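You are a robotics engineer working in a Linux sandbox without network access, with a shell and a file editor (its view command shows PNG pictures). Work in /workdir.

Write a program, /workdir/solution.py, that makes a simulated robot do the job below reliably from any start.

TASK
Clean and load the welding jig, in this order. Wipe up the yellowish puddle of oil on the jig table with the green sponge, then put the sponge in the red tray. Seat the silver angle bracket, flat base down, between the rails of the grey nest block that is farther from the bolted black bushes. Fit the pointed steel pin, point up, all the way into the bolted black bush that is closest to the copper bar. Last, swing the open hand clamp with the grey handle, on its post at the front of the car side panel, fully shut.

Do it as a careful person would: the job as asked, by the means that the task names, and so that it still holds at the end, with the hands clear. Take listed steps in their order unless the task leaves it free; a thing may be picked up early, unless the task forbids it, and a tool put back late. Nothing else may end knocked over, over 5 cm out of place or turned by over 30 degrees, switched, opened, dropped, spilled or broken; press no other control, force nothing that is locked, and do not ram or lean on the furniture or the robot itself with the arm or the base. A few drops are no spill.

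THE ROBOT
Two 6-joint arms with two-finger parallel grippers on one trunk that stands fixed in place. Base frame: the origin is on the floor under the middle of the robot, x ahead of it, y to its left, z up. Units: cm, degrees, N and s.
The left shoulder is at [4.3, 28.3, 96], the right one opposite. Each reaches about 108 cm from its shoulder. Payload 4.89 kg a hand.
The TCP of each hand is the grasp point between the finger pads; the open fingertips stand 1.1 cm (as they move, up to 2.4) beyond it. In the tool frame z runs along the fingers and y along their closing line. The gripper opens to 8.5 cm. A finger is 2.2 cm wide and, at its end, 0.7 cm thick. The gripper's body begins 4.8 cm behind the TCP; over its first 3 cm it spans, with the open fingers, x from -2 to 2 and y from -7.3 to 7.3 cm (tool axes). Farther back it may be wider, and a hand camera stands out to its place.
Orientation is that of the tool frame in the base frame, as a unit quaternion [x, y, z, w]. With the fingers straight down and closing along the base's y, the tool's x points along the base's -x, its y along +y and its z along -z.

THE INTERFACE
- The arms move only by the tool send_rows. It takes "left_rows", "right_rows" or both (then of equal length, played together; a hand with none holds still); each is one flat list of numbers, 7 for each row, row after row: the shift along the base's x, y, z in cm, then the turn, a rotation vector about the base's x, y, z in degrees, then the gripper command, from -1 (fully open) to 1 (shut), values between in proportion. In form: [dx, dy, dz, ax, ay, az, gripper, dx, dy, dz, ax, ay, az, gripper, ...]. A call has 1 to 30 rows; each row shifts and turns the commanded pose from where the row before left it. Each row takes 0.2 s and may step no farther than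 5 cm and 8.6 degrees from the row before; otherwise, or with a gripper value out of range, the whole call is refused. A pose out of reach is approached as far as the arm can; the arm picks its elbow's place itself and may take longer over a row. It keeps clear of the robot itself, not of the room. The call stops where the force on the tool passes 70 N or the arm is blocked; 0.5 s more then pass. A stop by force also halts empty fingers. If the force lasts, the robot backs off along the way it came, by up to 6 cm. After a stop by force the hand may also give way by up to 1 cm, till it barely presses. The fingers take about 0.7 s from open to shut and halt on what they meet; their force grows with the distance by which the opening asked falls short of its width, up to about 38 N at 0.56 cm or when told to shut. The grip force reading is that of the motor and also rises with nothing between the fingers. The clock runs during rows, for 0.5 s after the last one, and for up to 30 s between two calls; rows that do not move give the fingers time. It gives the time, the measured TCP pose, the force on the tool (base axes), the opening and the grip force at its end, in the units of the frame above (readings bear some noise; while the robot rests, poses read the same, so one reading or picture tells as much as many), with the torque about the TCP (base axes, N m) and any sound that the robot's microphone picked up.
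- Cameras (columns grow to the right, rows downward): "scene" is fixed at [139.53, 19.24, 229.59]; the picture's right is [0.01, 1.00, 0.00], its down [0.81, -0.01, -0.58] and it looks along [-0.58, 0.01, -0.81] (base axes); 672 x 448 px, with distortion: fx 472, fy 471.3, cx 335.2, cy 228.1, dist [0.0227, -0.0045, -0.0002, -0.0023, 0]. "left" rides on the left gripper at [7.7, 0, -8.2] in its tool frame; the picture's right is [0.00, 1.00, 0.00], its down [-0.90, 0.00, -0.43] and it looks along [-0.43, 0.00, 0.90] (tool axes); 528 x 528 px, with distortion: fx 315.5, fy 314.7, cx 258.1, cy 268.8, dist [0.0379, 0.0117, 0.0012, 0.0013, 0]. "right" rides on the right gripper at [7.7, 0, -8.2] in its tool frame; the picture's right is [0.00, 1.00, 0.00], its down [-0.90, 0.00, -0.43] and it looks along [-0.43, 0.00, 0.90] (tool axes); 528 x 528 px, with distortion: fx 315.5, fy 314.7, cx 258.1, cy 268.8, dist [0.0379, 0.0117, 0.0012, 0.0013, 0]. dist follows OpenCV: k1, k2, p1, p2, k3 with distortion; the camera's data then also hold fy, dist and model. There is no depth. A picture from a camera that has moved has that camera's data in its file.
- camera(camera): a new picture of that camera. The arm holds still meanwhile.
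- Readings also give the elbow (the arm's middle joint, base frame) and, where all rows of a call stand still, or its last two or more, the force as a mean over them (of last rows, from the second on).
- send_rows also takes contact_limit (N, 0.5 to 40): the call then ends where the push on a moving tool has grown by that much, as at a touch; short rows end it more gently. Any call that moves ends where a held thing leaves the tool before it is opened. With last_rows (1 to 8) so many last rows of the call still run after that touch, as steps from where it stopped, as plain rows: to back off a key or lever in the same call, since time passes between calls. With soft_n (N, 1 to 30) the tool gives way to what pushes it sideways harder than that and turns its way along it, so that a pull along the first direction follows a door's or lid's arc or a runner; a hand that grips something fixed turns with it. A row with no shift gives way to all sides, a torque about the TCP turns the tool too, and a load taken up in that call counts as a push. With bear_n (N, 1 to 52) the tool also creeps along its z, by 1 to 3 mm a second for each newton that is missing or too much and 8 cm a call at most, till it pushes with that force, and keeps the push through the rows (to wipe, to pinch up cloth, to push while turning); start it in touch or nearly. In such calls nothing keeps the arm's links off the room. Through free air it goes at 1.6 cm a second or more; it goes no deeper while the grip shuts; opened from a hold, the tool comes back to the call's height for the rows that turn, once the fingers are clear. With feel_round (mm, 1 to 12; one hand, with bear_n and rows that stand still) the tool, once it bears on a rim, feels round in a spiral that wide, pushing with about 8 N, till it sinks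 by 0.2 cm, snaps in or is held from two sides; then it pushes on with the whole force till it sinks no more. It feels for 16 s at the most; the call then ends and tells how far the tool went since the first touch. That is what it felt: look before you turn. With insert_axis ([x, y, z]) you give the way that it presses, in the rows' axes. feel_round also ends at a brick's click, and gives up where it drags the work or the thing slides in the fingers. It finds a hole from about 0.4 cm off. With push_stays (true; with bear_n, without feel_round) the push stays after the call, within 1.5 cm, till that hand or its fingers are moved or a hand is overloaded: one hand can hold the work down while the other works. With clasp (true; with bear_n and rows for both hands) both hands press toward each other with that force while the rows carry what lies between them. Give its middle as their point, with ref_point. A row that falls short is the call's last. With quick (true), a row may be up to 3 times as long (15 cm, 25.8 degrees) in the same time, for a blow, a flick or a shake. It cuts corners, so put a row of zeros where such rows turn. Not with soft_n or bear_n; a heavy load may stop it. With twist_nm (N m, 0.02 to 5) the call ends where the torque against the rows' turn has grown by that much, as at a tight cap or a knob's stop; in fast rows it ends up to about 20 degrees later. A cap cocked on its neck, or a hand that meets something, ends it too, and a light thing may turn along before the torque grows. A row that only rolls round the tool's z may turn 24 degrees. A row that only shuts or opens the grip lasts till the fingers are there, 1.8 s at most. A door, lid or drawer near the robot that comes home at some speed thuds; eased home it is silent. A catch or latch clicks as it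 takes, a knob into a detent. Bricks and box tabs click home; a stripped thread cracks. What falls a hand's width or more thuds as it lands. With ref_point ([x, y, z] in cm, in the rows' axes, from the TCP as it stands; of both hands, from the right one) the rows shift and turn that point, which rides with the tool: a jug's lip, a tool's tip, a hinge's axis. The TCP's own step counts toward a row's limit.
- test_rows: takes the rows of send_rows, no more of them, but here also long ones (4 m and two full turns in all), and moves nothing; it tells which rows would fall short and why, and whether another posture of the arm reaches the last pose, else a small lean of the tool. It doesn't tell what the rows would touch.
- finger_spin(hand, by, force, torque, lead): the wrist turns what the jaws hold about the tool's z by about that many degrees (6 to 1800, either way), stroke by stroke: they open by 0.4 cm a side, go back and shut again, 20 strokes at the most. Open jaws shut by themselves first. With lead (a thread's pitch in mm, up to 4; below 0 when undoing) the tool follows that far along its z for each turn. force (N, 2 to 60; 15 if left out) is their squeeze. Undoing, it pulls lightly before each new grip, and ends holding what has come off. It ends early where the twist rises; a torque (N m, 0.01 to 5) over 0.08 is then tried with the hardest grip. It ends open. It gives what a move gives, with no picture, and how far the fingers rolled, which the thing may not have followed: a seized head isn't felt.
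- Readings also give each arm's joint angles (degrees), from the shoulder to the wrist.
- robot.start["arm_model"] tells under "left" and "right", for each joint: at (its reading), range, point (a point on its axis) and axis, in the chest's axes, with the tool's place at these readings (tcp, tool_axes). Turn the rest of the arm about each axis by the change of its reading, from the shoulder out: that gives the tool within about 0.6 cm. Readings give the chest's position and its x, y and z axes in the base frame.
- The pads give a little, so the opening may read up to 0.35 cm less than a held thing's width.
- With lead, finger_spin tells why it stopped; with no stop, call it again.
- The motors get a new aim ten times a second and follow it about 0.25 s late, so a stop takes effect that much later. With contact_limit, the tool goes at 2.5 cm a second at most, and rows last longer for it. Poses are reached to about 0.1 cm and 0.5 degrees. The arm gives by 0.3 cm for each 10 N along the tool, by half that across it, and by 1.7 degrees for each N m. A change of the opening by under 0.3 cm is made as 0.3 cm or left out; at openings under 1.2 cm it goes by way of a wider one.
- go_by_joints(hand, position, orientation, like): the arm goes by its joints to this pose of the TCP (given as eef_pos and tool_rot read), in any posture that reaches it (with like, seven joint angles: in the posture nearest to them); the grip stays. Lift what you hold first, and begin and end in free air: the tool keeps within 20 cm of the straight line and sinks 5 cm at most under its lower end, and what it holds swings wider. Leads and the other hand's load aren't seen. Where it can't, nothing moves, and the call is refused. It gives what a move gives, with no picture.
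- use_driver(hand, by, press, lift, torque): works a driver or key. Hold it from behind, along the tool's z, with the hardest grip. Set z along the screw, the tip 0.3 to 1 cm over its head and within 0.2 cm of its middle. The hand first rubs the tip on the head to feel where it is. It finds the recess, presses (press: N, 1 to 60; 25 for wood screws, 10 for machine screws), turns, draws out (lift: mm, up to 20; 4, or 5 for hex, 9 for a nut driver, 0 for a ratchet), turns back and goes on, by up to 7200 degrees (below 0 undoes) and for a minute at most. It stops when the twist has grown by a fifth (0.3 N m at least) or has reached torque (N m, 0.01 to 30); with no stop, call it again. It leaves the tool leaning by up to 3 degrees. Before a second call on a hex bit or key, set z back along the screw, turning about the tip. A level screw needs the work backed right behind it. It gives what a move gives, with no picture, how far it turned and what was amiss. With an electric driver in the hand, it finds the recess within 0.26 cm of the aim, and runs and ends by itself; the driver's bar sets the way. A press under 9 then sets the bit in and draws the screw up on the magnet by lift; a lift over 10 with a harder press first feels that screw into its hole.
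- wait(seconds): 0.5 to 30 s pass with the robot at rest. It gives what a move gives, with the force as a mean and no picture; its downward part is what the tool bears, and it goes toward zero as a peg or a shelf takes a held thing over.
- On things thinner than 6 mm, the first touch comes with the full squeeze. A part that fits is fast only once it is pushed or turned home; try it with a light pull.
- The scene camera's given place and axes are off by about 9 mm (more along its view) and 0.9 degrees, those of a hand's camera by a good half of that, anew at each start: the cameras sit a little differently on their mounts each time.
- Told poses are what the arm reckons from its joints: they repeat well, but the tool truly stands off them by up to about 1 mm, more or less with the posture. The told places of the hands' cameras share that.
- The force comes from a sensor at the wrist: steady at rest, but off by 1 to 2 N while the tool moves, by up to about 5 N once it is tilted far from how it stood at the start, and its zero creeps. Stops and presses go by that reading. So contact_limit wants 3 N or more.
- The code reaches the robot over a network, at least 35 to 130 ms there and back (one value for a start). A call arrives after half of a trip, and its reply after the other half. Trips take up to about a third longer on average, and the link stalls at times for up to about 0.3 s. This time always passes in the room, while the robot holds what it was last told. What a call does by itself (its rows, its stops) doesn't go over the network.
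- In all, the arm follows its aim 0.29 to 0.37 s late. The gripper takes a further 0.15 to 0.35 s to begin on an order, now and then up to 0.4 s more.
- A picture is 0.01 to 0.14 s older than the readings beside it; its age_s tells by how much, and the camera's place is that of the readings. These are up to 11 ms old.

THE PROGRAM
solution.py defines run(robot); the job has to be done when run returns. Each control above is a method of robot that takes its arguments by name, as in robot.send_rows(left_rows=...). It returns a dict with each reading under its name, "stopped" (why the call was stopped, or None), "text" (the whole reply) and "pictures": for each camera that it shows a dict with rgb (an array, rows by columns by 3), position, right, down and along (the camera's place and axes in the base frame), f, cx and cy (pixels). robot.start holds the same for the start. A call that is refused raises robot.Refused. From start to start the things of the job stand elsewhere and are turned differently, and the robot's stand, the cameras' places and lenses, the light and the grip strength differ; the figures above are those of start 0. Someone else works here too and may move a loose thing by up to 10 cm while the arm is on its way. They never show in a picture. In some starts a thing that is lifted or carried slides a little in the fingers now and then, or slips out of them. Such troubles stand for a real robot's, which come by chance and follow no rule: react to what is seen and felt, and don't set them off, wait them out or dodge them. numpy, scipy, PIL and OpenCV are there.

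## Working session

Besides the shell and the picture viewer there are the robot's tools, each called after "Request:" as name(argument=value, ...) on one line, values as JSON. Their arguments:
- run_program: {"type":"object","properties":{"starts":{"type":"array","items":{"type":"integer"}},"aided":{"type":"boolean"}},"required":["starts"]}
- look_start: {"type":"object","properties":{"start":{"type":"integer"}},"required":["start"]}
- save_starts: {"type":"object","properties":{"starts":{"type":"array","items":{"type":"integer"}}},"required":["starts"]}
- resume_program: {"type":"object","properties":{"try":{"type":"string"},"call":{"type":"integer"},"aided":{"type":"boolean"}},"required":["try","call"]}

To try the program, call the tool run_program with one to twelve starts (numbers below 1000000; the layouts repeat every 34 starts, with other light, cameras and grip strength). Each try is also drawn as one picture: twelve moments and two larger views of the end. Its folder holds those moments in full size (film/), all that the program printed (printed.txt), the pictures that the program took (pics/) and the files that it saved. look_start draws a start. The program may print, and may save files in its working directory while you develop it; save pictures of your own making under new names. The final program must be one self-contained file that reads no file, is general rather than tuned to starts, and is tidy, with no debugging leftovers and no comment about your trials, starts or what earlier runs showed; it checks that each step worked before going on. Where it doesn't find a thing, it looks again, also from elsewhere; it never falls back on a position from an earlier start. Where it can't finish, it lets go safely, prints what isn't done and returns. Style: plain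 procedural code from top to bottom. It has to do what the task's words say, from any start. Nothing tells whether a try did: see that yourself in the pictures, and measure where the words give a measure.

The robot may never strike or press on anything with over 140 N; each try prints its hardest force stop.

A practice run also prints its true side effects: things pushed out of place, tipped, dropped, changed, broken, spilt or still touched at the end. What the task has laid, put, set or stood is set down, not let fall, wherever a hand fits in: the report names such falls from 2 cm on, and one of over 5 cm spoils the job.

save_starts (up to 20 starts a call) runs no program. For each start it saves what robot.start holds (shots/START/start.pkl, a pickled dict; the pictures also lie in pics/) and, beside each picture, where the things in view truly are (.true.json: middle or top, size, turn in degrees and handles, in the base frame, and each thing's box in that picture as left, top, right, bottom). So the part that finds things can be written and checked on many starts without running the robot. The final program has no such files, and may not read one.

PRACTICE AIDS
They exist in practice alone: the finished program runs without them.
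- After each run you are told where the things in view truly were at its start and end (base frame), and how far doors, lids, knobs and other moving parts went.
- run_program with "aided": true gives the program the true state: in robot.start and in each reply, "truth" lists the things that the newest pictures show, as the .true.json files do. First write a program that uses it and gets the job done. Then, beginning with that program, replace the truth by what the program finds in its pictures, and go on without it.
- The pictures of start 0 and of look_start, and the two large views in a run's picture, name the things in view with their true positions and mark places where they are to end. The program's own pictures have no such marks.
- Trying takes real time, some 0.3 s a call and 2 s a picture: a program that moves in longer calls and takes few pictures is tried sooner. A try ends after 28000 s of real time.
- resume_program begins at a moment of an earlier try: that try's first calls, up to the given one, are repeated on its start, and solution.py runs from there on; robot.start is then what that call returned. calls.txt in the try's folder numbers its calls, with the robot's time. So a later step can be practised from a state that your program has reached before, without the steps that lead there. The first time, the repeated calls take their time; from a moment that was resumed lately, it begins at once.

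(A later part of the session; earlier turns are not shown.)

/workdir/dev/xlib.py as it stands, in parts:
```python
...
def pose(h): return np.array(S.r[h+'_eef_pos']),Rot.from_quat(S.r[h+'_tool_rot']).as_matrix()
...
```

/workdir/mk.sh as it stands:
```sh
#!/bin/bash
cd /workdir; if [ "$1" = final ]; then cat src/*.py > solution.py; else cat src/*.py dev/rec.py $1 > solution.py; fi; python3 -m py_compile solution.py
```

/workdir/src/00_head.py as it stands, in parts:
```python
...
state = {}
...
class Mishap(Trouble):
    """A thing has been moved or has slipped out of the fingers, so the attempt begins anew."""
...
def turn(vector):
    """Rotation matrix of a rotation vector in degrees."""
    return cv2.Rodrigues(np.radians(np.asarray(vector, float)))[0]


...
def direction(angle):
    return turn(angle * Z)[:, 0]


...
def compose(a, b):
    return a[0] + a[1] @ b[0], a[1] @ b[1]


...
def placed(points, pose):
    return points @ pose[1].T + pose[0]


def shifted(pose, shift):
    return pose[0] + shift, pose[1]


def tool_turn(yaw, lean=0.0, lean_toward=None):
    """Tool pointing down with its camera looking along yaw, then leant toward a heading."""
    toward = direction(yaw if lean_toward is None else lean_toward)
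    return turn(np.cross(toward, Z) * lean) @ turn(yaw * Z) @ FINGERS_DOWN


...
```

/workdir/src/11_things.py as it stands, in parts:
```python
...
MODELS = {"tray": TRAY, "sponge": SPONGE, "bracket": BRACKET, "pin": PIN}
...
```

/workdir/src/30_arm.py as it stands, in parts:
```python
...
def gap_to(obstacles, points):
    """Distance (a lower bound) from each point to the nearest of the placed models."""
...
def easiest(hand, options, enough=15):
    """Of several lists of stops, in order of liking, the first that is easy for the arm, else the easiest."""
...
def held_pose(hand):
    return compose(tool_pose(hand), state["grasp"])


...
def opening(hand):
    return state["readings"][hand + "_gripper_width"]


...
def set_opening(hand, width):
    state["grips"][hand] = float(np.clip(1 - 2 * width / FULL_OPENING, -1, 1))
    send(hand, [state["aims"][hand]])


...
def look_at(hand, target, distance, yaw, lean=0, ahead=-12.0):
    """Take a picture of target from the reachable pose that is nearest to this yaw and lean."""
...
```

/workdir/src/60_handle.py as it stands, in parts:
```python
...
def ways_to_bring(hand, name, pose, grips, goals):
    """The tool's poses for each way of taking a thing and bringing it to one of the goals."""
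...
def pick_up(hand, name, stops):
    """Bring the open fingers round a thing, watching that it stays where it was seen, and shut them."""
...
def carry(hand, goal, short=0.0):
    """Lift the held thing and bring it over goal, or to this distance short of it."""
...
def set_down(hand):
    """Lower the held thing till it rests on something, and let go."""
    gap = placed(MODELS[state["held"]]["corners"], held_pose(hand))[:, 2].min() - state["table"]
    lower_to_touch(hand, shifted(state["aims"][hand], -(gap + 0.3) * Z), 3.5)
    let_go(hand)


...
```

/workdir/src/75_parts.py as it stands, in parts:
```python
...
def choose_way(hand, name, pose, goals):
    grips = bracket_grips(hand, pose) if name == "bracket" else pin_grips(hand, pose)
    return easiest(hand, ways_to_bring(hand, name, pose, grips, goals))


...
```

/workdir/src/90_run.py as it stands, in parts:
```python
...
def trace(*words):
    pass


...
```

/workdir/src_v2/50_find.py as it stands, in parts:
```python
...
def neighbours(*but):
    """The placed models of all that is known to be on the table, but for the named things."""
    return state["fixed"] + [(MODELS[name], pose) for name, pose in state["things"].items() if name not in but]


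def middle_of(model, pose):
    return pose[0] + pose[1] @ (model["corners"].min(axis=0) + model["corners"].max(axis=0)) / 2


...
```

```bash
cd /workdir && for d in runs/00[5-8]_start*; do grep -H -B1 -E "TRUTH moved|left the tool" $d/out.txt 2>/dev/null | grep -v "^--" | sed 's/  */ /g; s/runs\///; s/out.txt//' | cut -c1-170 | head -12; done
```

```text
008_start0/-[66] locate bracket [64.36 4.87 70.97] 0.57
008_start0/:[68] TRUTH moved gusset bracket [64.3 4.9 72.8] [65. 2.3 72.8] -47.0 0
008_start0/:[69] TRUTH moved gusset bracket [65. 2.3 72.8] [66.6 -3.4 72.8] -48.0 0
008_start1/-[65] locate bracket [64.33 -2.09 70.98] 0.61
008_start1/:[67] TRUTH moved gusset bracket [64.3 -2.1 72.8] [64.5 -8. 72.8] -48.0 0
008_start1/:[68] TRUTH moved gusset bracket [64.5 -8. 72.8] [ 64.5 -10.2 72.8] -48.0 0
008_start1/-[83] gripped [ 64.67 -10.1 70.98] 0.36
008_start1/:[84] STOP: stopped in row 5 (right hand): the held thing left the tool; the commanded pose is now the measured one
008_start1/-[359] gripped [-0.14 0.09 0. ] 0.76
008_start1/:[360] STOP: stopped in row 4 (right hand): the held thing left the tool; the commanded pose is now the measured one
008_start1/-[381] gripped [ 0.03 -0.01 0. ] 0.75
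008_start1/:[382] STOP: stopped in row 6 (right hand): the held thing left the tool; the commanded pose is now the measured one
008_start28/-[65] locate bracket [ 49. -57.03 71.01] 0.58
008_start28/:[67] TRUTH moved gusset bracket [ 49. -57. 72.8] [ 54.3 -59.7 72.8] -86.0 0
008_start28/:[68] TRUTH moved gusset bracket [ 54.3 -59.7 72.8] [ 56.7 -60.8 72.8] -85.0 0
```

```bash
cd /workdir && cat > dev/fault.py <<'E'

# dev only: the harness itself displaces or drops things, or falsifies the grasp, to exercise the recovery code
_F={}; _send=send; _locate=locate; _inner=_run
KINDS=dict(sponge=('drop','move','slide'),bracket=('drop','move','slide'),pin=('drop','drop','move','slide'))
def send(hand,path,**options):
    f=_F.get(state.get('held'))
    if f and not _F['busy'] and f[0] in('drop','slide') and not options:
        far=sum(np.linalg.norm(b[0]-a[0]) for a,b in zip([state['aims'][hand]]+path,path))
        if far>f[1]:
            k=max(1,int(len(path)*f[1]/far)); name=state['held']; _F.pop(name); _send(hand,path[:k]); rng=_F['rng']
            if f[0]=='drop':
                trace('FAULT drop',name,held_pose(hand)[0]); g=state['grips'][hand]
                set_opening(hand,min(opening(hand)+1.5,8.5) if name!='sponge' else 8.5); _send(hand,[state['aims'][hand]]*3)
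                raise Mishap('the held thing slipped out')
            d=np.array([rng.uniform(-.6,.6),0,rng.uniform(-.8,.1)]); a=rng.uniform(-10,10); trace('FAULT slide',name,d,a)
            state['grasp']=compose((d+Z,turn(a*Y)),shifted(state['grasp'],-Z))
            return _send(hand,path[k:])
        _F[state['held']]=(f[0],f[1]-far)
    return _send(hand,path,**options)
def locate(hand,name):
    f=_F.get(name)
    if f and f[0]=='move' and not _F['busy']:
        _F.pop(name); _F['busy']=True; rng=_F['rng']; pose=_locate(hand,name); M=MODELS[name]
        for _ in range(200):
            g=(pose[0]+rng.uniform(4,10)*direction(rng.uniform(0,360)),turn(rng.uniform(-20,20)*Z)@pose[1])
            if gap_to(neighbours(name),placed(M['points'],g)).min()<.8 or (g[0]-state['strip'][1])@direction(state['back'])<-8: continue
            stops=easiest(hand,ways_to_bring(hand,name,pose,[(3.3*Z,tool_turn(y)) for y in(0,180)],[g])) if name=='sponge' else choose_way(hand,name,pose,[g])
            if stops: break
        pick_up(hand,name,stops); carry(hand,g); set_down(hand); trace('FAULT move',name,pose[0],g[0])
        state['things'][name]=pose; _F['busy']=False
        look_at(hand,middle_of(M,pose),27,state['back'])
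        return pose
    return _locate(hand,name)
def _run(robot):
    rng=np.random.default_rng(int(robot.start['pictures']['scene']['rgb'].astype(np.int64).sum())); _F.clear(); _F.update(rng=rng,busy=False)
    for name,kinds in KINDS.items():
        _F[name]=(kinds[rng.integers(len(kinds))],rng.uniform(1,{'sponge':90,'bracket':30,'pin':30}[name]))
    trace('FAULTS',{k:(v[0],round(v[1])) for k,v in _F.items() if k in KINDS})
    _inner(robot)
E
./mk.sh dev/fault.py
```

```text
(no output)
```

Request:
run_program(starts=[5,8,9,17,28,32,15,29], aided=true)

```text
start 5: the program crashed; ended at 0 s after 0 calls; force stops 0; side effects: pad was laid on the spill, not wiped over it; picture: runs/013_start5/film.png
truly, at the start (base frame, cm): scouring sponge middle [53.7, -12.7, 72.6]; shim tray middle [29.0, 26.2, 72.5], turned -45.0 degrees; gusset bracket middle [64.3, -2.1, 72.8], turned -45.0 degrees; left bracket nest top [57.3, 20.5, 74.0], turned -45.0 degrees; locating pin middle [72.8, -13.4, 75.0], turned -45.0 degrees; left pin bush top [95.5, -20.5, 71.0], turned -45.0 degrees; front middle hand clamp middle [45.2, 48.1, 125.0], turned to 75.0 degrees (shut 0.0, open 75.0)
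truly, at the end (base frame, cm): scouring sponge middle [53.7, -12.7, 72.6]; shim tray middle [29.0, 26.2, 72.5], turned -45.0 degrees; gusset bracket middle [64.3, -2.1, 72.8], turned -45.0 degrees; left bracket nest top [57.3, 20.5, 74.0], turned -45.0 degrees; locating pin middle [72.8, -13.4, 75.0], turned -45.0 degrees; left pin bush top [95.5, -20.5, 71.0], turned -45.0 degrees; front middle hand clamp middle [45.2, 48.1, 125.0], turned to 75.0 degrees (shut 0.0, open 75.0)
truly, parts that move: front middle hand clamp turns from 0 (shut) to 75 (open) degrees: 75 at the start, 75 to 75 on the way, 75 at the end
Traceback (most recent call last):
  File "solution.py", line 1781, in run
    _pk.dump({k:v for k,v in state.items() if k not in('robot','readings','fixed','room')}|{'fixedposes':[p for m,p in state['fixed']]},open('state.pkl','wb'))
                                                                                                                       ~~~~~^^^^^^^^^
KeyError: 'fixed'

start 8: the program crashed; ended at 0 s after 0 calls; force stops 0; side effects: pad was laid on the spill, not wiped over it; picture: runs/013_start8/film.png
truly, at the start (base frame, cm): scouring sponge middle [53.7, -12.7, 72.6]; shim tray middle [29.0, 26.2, 72.5], turned -45.0 degrees; gusset bracket middle [64.3, -2.1, 72.8], turned -45.0 degrees; left bracket nest top [57.3, 20.5, 74.0], turned -45.0 degrees; locating pin middle [72.8, -13.4, 75.0], turned -45.0 degrees; left pin bush top [95.5, -20.5, 71.0], turned -45.0 degrees; front middle hand clamp middle [45.2, 48.1, 125.0], turned to 75.0 degrees (shut 0.0, open 75.0)
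truly, at the end (base frame, cm): scouring sponge middle [53.7, -12.7, 72.6]; shim tray middle [29.0, 26.2, 72.5], turned -45.0 degrees; gusset bracket middle [64.3, -2.1, 72.8], turned -45.0 degrees; left bracket nest top [57.3, 20.5, 74.0], turned -45.0 degrees; locating pin middle [72.8, -13.4, 75.0], turned -45.0 degrees; left pin bush top [95.5, -20.5, 71.0], turned -45.0 degrees; front middle hand clamp middle [45.2, 48.1, 125.0], turned to 75.0 degrees (shut 0.0, open 75.0)
truly, parts that move: front middle hand clamp turns from 0 (shut) to 75 (open) degrees: 75 at the start, 75 to 75 on the way, 75 at the end
Traceback (most recent call last):
  File "solution.py", line 1781, in run
    _pk.dump({k:v for k,v in state.items() if k not in('robot','readings','fixed','room')}|{'fixedposes':[p for m,p in state['fixed']]},open('state.pkl','wb'))
                                                                                                                       ~~~~~^^^^^^^^^
KeyError: 'fixed'

start 9: the program crashed; ended at 0 s after 0 calls; force stops 0; side effects: pad was laid on the spill, not wiped over it; picture: runs/013_start9/film.png
truly, at the start (base frame, cm): scouring sponge middle [53.7, -12.7, 72.6]; shim tray middle [29.0, 26.2, 72.5], turned -45.0 degrees; gusset bracket middle [64.3, -2.1, 72.8], turned -45.0 degrees; left bracket nest top [57.3, 20.5, 74.0], turned -45.0 degrees; locating pin middle [72.8, -13.4, 75.0], turned -45.0 degrees; left pin bush top [95.5, -20.5, 71.0], turned -45.0 degrees; front middle hand clamp middle [45.2, 48.1, 125.0], turned to 75.0 degrees (shut 0.0, open 75.0)
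truly, at the end (base frame, cm): scouring sponge middle [53.7, -12.7, 72.6]; shim tray middle [29.0, 26.2, 72.5], turned -45.0 degrees; gusset bracket middle [64.3, -2.1, 72.8], turned -45.0 degrees; left bracket nest top [57.3, 20.5, 74.0], turned -45.0 degrees; locating pin middle [72.8, -13.4, 75.0], turned -45.0 degrees; left pin bush top [95.5, -20.5, 71.0], turned -45.0 degrees; front middle hand clamp middle [45.2, 48.1, 125.0], turned to 75.0 degrees (shut 0.0, open 75.0)
truly, parts that move: front middle hand clamp turns from 0 (shut) to 75 (open) degrees: 75 at the start, 75 to 75 on the way, 75 at the end
Traceback (most recent call last):
  File "solution.py", line 1781, in run
    _pk.dump({k:v for k,v in state.items() if k not in('robot','readings','fixed','room')}|{'fixedposes':[p for m,p in state['fixed']]},open('state.pkl','wb'))
                                                                                                                       ~~~~~^^^^^^^^^
KeyError: 'fixed'

start 17: the program crashed; ended at 0 s after 0 calls; force stops 0; side effects: pad was laid on the spill, not wiped over it; picture: runs/013_start17/film.png
truly, at the start (base frame, cm): scouring sponge middle [53.7, -5.7, 72.6]; shim tray middle [29.0, 33.2, 72.5], turned -45.0 degrees; gusset bracket middle [64.3, 4.9, 72.8], turned -45.0 degrees; left bracket nest top [57.3, 27.6, 74.0], turned -45.0 degrees; locating pin middle [72.8, -6.4, 75.0], turned -45.0 degrees; left pin bush top [95.5, -13.4, 71.0], turned -45.0 degrees; front middle hand clamp middle [45.2, 55.1, 125.0], turned to 75.0 degrees (shut 0.0, open 75.0)
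truly, at the end (base frame, cm): scouring sponge middle [53.7, -5.7, 72.6]; shim tray middle [29.0, 33.2, 72.5], turned -45.0 degrees; gusset bracket middle [64.3, 4.9, 72.8], turned -45.0 degrees; left bracket nest top [57.3, 27.6, 74.0], turned -45.0 degrees; locating pin middle [72.8, -6.4, 75.0], turned -45.0 degrees; left pin bush top [95.5, -13.4, 71.0], turned -45.0 degrees; front middle hand clamp middle [45.2, 55.1, 125.0], turned to 75.0 degrees (shut 0.0, open 75.0)
truly, parts that move: front middle hand clamp turns from 0 (shut) to 75 (open) degrees: 75 at the start, 75 to 75 on the way, 75 at the end
Traceback (most recent call last):
  File "solution.py", line 1781, in run
    _pk.dump({k:v for k,v in state.items() if k not in('robot','readings','fixed','room')}|{'fixedposes':[p for m,p in state['fixed']]},open('state.pkl','wb'))
                                                                                                                       ~~~~~^^^^^^^^^
KeyError: 'fixed'

start 28: the program crashed; ended at 0 s after 0 calls; force stops 0; side effects: pad was laid on the spill, not wiped over it; picture: runs/013_start28/film.png
truly, at the start (base frame, cm): scouring sponge middle [34.0, -57.0, 72.6]; shim tray middle [44.0, -12.0, 72.5], turned -90.0 degrees; gusset bracket middle [49.0, -57.0, 72.8], turned -90.0 degrees; left bracket nest top [60.0, -36.0, 74.0], turned -90.0 degrees; locating pin middle [47.0, -71.0, 75.0], turned -90.0 degrees; left pin bush top [58.0, -92.0, 71.0], turned -90.0 degrees; front middle hand clamp middle [71.0, -8.0, 125.0], turned to 75.0 degrees (shut 0.0, open 75.0); front left hand clamp middle [78.4, 29.7, 119.4], turned to -0.0 degrees (shut 0.0, open 75.0)
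truly, at the end (base frame, cm): scouring sponge middle [34.0, -57.0, 72.6]; shim tray middle [44.0, -12.0, 72.5], turned -90.0 degrees; gusset bracket middle [49.0, -57.0, 72.8], turned -90.0 degrees; left bracket nest top [60.0, -36.0, 74.0], turned -90.0 degrees; locating pin middle [47.0, -71.0, 75.0], turned -90.0 degrees; left pin bush top [58.0, -92.0, 71.0], turned -90.0 degrees; front middle hand clamp middle [71.0, -8.0, 125.0], turned to 75.0 degrees (shut 0.0, open 75.0); front left hand clamp middle [78.4, 29.7, 119.4], turned to -0.0 degrees (shut 0.0, open 75.0)
truly, parts that move: front middle hand clamp turns from 0 (shut) to 75 (open) degrees: 75 at the start, 75 to 75 on the way, 75 at the end; front left hand clamp turns from 0 (shut) to 75 (open) degrees: -0 at the start, -0 to -0 on the way, -0 at the end
Traceback (most recent call last):
  File "solution.py", line 1781, in run
    _pk.dump({k:v for k,v in state.items() if k not in('robot','readings','fixed','room')}|{'fixedposes':[p for m,p in state['fixed']]},open('state.pkl','wb'))
                                                                                                                       ~~~~~^^^^^^^^^
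KeyError: 'fixed'

start 32: the program crashed; ended at 0 s after 0 calls; force stops 0; side effects: pad was laid on the spill, not wiped over it; picture: runs/013_start32/film.png
truly, at the start (base frame, cm): scouring sponge middle [64.4, -9.2, 72.6]; shim tray middle [39.6, 29.7, 72.5], turned -45.0 degrees; gusset bracket middle [75.0, 1.4, 72.8], turned -45.0 degrees; left bracket nest top [67.9, 24.1, 74.0], turned -45.0 degrees; locating pin middle [83.4, -9.9, 75.0], turned -45.0 degrees; left pin bush top [106.1, -16.9, 71.0], turned -45.0 degrees; front middle hand clamp middle [55.8, 51.6, 125.0], turned to 75.0 degrees (shut 0.0, open 75.0)
truly, at the end (base frame, cm): scouring sponge middle [64.4, -9.2, 72.6]; shim tray middle [39.6, 29.7, 72.5], turned -45.0 degrees; gusset bracket middle [75.0, 1.4, 72.8], turned -45.0 degrees; left bracket nest top [67.9, 24.1, 74.0], turned -45.0 degrees; locating pin middle [83.4, -9.9, 75.0], turned -45.0 degrees; left pin bush top [106.1, -16.9, 71.0], turned -45.0 degrees; front middle hand clamp middle [55.8, 51.6, 125.0], turned to 75.0 degrees (shut 0.0, open 75.0)
truly, parts that move: front middle hand clamp turns from 0 (shut) to 75 (open) degrees: 75 at the start, 75 to 75 on the way, 75 at the end
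Traceback (most recent call last):
  File "solution.py", line 1781, in run
    _pk.dump({k:v for k,v in state.items() if k not in('robot','readings','fixed','room')}|{'fixedposes':[p for m,p in state['fixed']]},open('state.pkl','wb'))
                                                                                                                       ~~~~~^^^^^^^^^
KeyError: 'fixed'

start 15: the program crashed; ended at 0 s after 0 calls; force stops 0; side effects: pad was laid on the spill, not wiped over it; picture: runs/013_start15/film.png
truly, at the start (base frame, cm): scouring sponge middle [57.3, -9.2, 72.6]; shim tray middle [32.5, 29.7, 72.5], turned -45.0 degrees; gusset bracket middle [67.9, 1.4, 72.8], turned -45.0 degrees; left bracket nest top [60.8, 24.0, 74.0], turned -45.0 degrees; locating pin middle [76.4, -9.9, 75.0], turned -45.0 degrees; left pin bush top [99.0, -17.0, 71.0], turned -45.0 degrees; front middle hand clamp middle [48.8, 51.6, 125.0], turned to 75.0 degrees (shut 0.0, open 75.0)
truly, at the end (base frame, cm): scouring sponge middle [57.3, -9.2, 72.6]; shim tray middle [32.5, 29.7, 72.5], turned -45.0 degrees; gusset bracket middle [67.9, 1.4, 72.8], turned -45.0 degrees; left bracket nest top [60.8, 24.0, 74.0], turned -45.0 degrees; locating pin middle [76.4, -9.9, 75.0], turned -45.0 degrees; left pin bush top [99.0, -17.0, 71.0], turned -45.0 degrees; front middle hand clamp middle [48.8, 51.6, 125.0], turned to 75.0 degrees (shut 0.0, open 75.0)
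truly, parts that move: front middle hand clamp turns from 0 (shut) to 75 (open) degrees: 75 at the start, 75 to 75 on the way, 75 at the end
Traceback (most recent call last):
  File "solution.py", line 1781, in run
    _pk.dump({k:v for k,v in state.items() if k not in('robot','readings','fixed','room')}|{'fixedposes':[p for m,p in state['fixed']]},open('state.pkl','wb'))
                                                                                                                       ~~~~~^^^^^^^^^
KeyError: 'fixed'

start 29: the program crashed; ended at 0 s after 0 calls; force stops 0; side effects: pad was laid on the spill, not wiped over it; picture: runs/013_start29/film.png
truly, at the start (base frame, cm): scouring sponge middle [60.8, -5.7, 72.6]; shim tray middle [36.1, 33.2, 72.5], turned -45.0 degrees; gusset bracket middle [71.4, 4.9, 72.8], turned -45.0 degrees; left bracket nest top [64.3, 27.6, 74.0], turned -45.0 degrees; locating pin middle [79.9, -6.4, 75.0], turned -45.0 degrees; left pin bush top [102.5, -13.4, 71.0], turned -45.0 degrees; front middle hand clamp middle [52.3, 55.1, 125.0], turned to 75.0 degrees (shut 0.0, open 75.0)
truly, at the end (base frame, cm): scouring sponge middle [60.8, -5.7, 72.6]; shim tray middle [36.1, 33.2, 72.5], turned -45.0 degrees; gusset bracket middle [71.4, 4.9, 72.8], turned -45.0 degrees; left bracket nest top [64.3, 27.6, 74.0], turned -45.0 degrees; locating pin middle [79.9, -6.4, 75.0], turned -45.0 degrees; left pin bush top [102.5, -13.4, 71.0], turned -45.0 degrees; front middle hand clamp middle [52.3, 55.1, 125.0], turned to 75.0 degrees (shut 0.0, open 75.0)
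truly, parts that move: front middle hand clamp turns from 0 (shut) to 75 (open) degrees: 75 at the start, 75 to 75 on the way, 75 at the end
Traceback (most recent call last):
  File "solution.py", line 1781, in run
    _pk.dump({k:v for k,v in state.items() if k not in('robot','readings','fixed','room')}|{'fixedposes':[p for m,p in state['fixed']]},open('state.pkl','wb'))
                                                                                                                       ~~~~~^^^^^^^^^
KeyError: 'fixed'
```

```bash
cd /workdir && tail -3 runs/013_start5/out.txt; sed -i "s/    trace('FAULTS',{k:(v\[0\],round(v\[1\])) for k,v in _F.items() if k in KINDS})/    _out.append('FAULTS '+str({k:(v[0],round(v[1])) for k,v in _F.items() if k in KINDS}))/" dev/fault.py && tail -3 dev/fault.py && ./mk.sh dev/fault.py; rm -rf runs/013_*
```

```text
                                            ~~~~~^^^^^^^^^
KeyError: 'robot'

        _F[name]=(kinds[rng.integers(len(kinds))],rng.uniform(1,{'sponge':90,'bracket':30,'pin':30}[name]))
    _out.append('FAULTS '+str({k:(v[0],round(v[1])) for k,v in _F.items() if k in KINDS}))
    _inner(robot)
```

Request:
run_program(starts=[5,28], aided=true)

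```text
start 5: the program ran to its end; ended at 365 s after 327 calls; force stops 0; side effects: pad was dropped, not set down; scouring sponge was let fall 18 cm into its place; picture: runs/014_start5/film.png
truly, at the start (base frame, cm): scouring sponge middle [53.7, -12.7, 72.6]; shim tray middle [29.0, 26.2, 72.5], turned -45.0 degrees; gusset bracket middle [64.3, -2.1, 72.8], turned -45.0 degrees; left bracket nest top [57.3, 20.5, 74.0], turned -45.0 degrees; locating pin middle [72.8, -13.4, 75.0], turned -45.0 degrees; left pin bush top [95.5, -20.5, 71.0], turned -45.0 degrees; front middle hand clamp middle [45.2, 48.1, 125.0], turned to 75.0 degrees (shut 0.0, open 75.0)
truly, at the end (base frame, cm): scouring sponge middle [38.8, 14.6, 74.1]; shim tray middle [29.0, 26.2, 72.5], turned -45.0 degrees; gusset bracket middle [64.3, -2.1, 72.8], turned -45.0 degrees; left bracket nest top [57.3, 20.5, 74.0], turned -45.0 degrees; locating pin middle [72.8, -13.4, 75.0], turned -45.0 degrees; left pin bush top [95.5, -20.5, 71.0], turned -45.0 degrees; front middle hand clamp middle [45.2, 48.1, 125.0], turned to 75.0 degrees (shut 0.0, open 75.0)
truly, parts that move: front middle hand clamp turns from 0 (shut) to 75 (open) degrees: 75 at the start, 75 to 75 on the way, 75 at the end
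Trying again: the sponge is not in the tray.
Stopped: the sponge is not in the tray. Not done: put the sponge in the tray, seat the bracket, fit the pin, shut the clamp.
ok cpu 29

start 28: the program ran to its end; ended at 227 s after 156 calls; force stops 0; side effects: none; picture: runs/014_start28/film.png
truly, at the start (base frame, cm): scouring sponge middle [34.0, -57.0, 72.6]; shim tray middle [44.0, -12.0, 72.5], turned -90.0 degrees; gusset bracket middle [49.0, -57.0, 72.8], turned -90.0 degrees; left bracket nest top [60.0, -36.0, 74.0], turned -90.0 degrees; locating pin middle [47.0, -71.0, 75.0], turned -90.0 degrees; left pin bush top [58.0, -92.0, 71.0], turned -90.0 degrees; front middle hand clamp middle [71.0, -8.0, 125.0], turned to 75.0 degrees (shut 0.0, open 75.0); front left hand clamp middle [78.4, 29.7, 119.4], turned to -0.0 degrees (shut 0.0, open 75.0)
truly, at the end (base frame, cm): scouring sponge middle [43.9, -11.8, 73.0]; shim tray middle [44.0, -12.0, 72.5], turned -90.0 degrees; gusset bracket middle [60.0, -36.0, 75.8], turned -90.0 degrees; left bracket nest top [60.0, -36.0, 74.0], turned -90.0 degrees; locating pin middle [58.0, -92.0, 75.0], turned -90.0 degrees; left pin bush top [58.0, -92.0, 71.0], turned -90.0 degrees; front middle hand clamp middle [78.3, -8.0, 119.5], turned to -0.0 degrees (shut 0.0, open 75.0); front left hand clamp middle [78.4, 29.7, 119.4], turned to -0.0 degrees (shut 0.0, open 75.0)
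truly, parts that move: front middle hand clamp turns from 0 (shut) to 75 (open) degrees: 75 at the start, -0 to 75 on the way, -0 at the end; front left hand clamp turns from 0 (shut) to 75 (open) degrees: -0 at the start, -0 to -0 on the way, -0 at the end
The job is done.
ok cpu 24
```

```bash
cd /workdir && grep -v -E "calibration|bush \[|spot" runs/014_start5/out.txt | sed 's/  */ /g' | cut -c1-150 | head -40; grep -A6 FAULT runs/014_start28/out.txt | sed 's/  */ /g' | cut -c1-150 | grep -E "FAULT|truth held|in hand"
```

```text
FAULTS {'sponge': ('drop', 78), 'bracket': ('slide', 7), 'pin': ('drop', 27)}
[24] recognise tray False [29.04 26.14 71.06] 0.59
[24] recognise sponge False [ 53.73 -12.7 71.06] 0.71
[24] recognise bracket False [64.15 -2.24 71.06] 0.51
[24] recognise pin False [ 72.87 -13.53 71.06] 0.56
[24] patches [([45.3, 7.2], 41), ([45.3, 7.2], 42)]
[27] locate sponge [ 53.75 -12.72 71.06] 0.64
[27] recognise sponge False [ 53.75 -12.72 71.06] 0.64
[31] still sponge [ 0.01 -0.1 0. ] 0.67
[34] still sponge [ 0.05 -0.01 0. ] 0.67
[39] truth held [0.07 0.06 0.49] yaw None tilt None est yaw 134.9 tilt 0.2
[39] oil [41.7] 1.0
[49] truth held [ 0.04 -0.01 0.49] yaw None tilt None est yaw 90.0 tilt 0.2
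[49] oil [] 1.0
[51] FAULT drop sponge [38.22 14.6 91.64]
[57] recognise tray False [29.02 26.25 71.06] 0.65
[57] sponge in tray [21.54 7.1 3.2 ]
[60] locate sponge [38.78 14.58 71.36] 0.44
[60] recognise sponge False [39.1 14.68 71.06] 0.45
[64] still sponge [-0.3 0.01 0. ] 0.37
[67] still sponge [-0.05 -0.13 0. ] 0.23
[71] recognise tray False [28.99 26.22 71.06] 0.65
[71] sponge in tray [21.54 7.07 3.2 ]
[74] locate sponge [38.78 14.56 71.36] 0.43
[74] recognise sponge False [39.11 14.67 71.06] 0.46
[78] still sponge [-0.29 -0. 0. ] 0.38
[81] still sponge [-0.05 -0.09 0. ] 0.22
[85] recognise tray False [29.02 26.22 71.06] 0.65
[85] sponge in tray [21.53 7.14 3.2 ]
[88] locate sponge [38.79 14.59 71.36] 0.42
[88] recognise sponge False [39.11 14.7 71.06] 0.45
[92] still sponge [-0.27 -0.01 0. ] 0.38
[95] still sponge [-0.07 -0.13 0. ] 0.23
[99] recognise tray False [28.98 26.21 71.06] 0.66
[99] sponge in tray [21.54 7.2 3.2 ]
[102] locate sponge [38.77 14.57 71.36] 0.45
[102] recognise sponge False [39.12 14.64 71.06] 0.47
[106] still sponge [ 0.01 -0.02 0. ] 0.32
[109] still sponge [-0.32 -0.03 0. ] 0.19
[113] recognise tray False [29.03 26.22 71.06] 0.63
FAULTS {'sponge': ('slide', 61), 'bracket': ('move', 15), 'pin': ('slide', 16)}
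[51] FAULT slide sponge [ 0.13 0. -0.38] -6.9
[53] truth held [0.07 0.08 0.93] yaw None tilt None est yaw 178.6 tilt 15.8
[56] truth held [ 0.02 -0.02 0.9 ] yaw None tilt None est yaw 90.2 tilt 0.3
```

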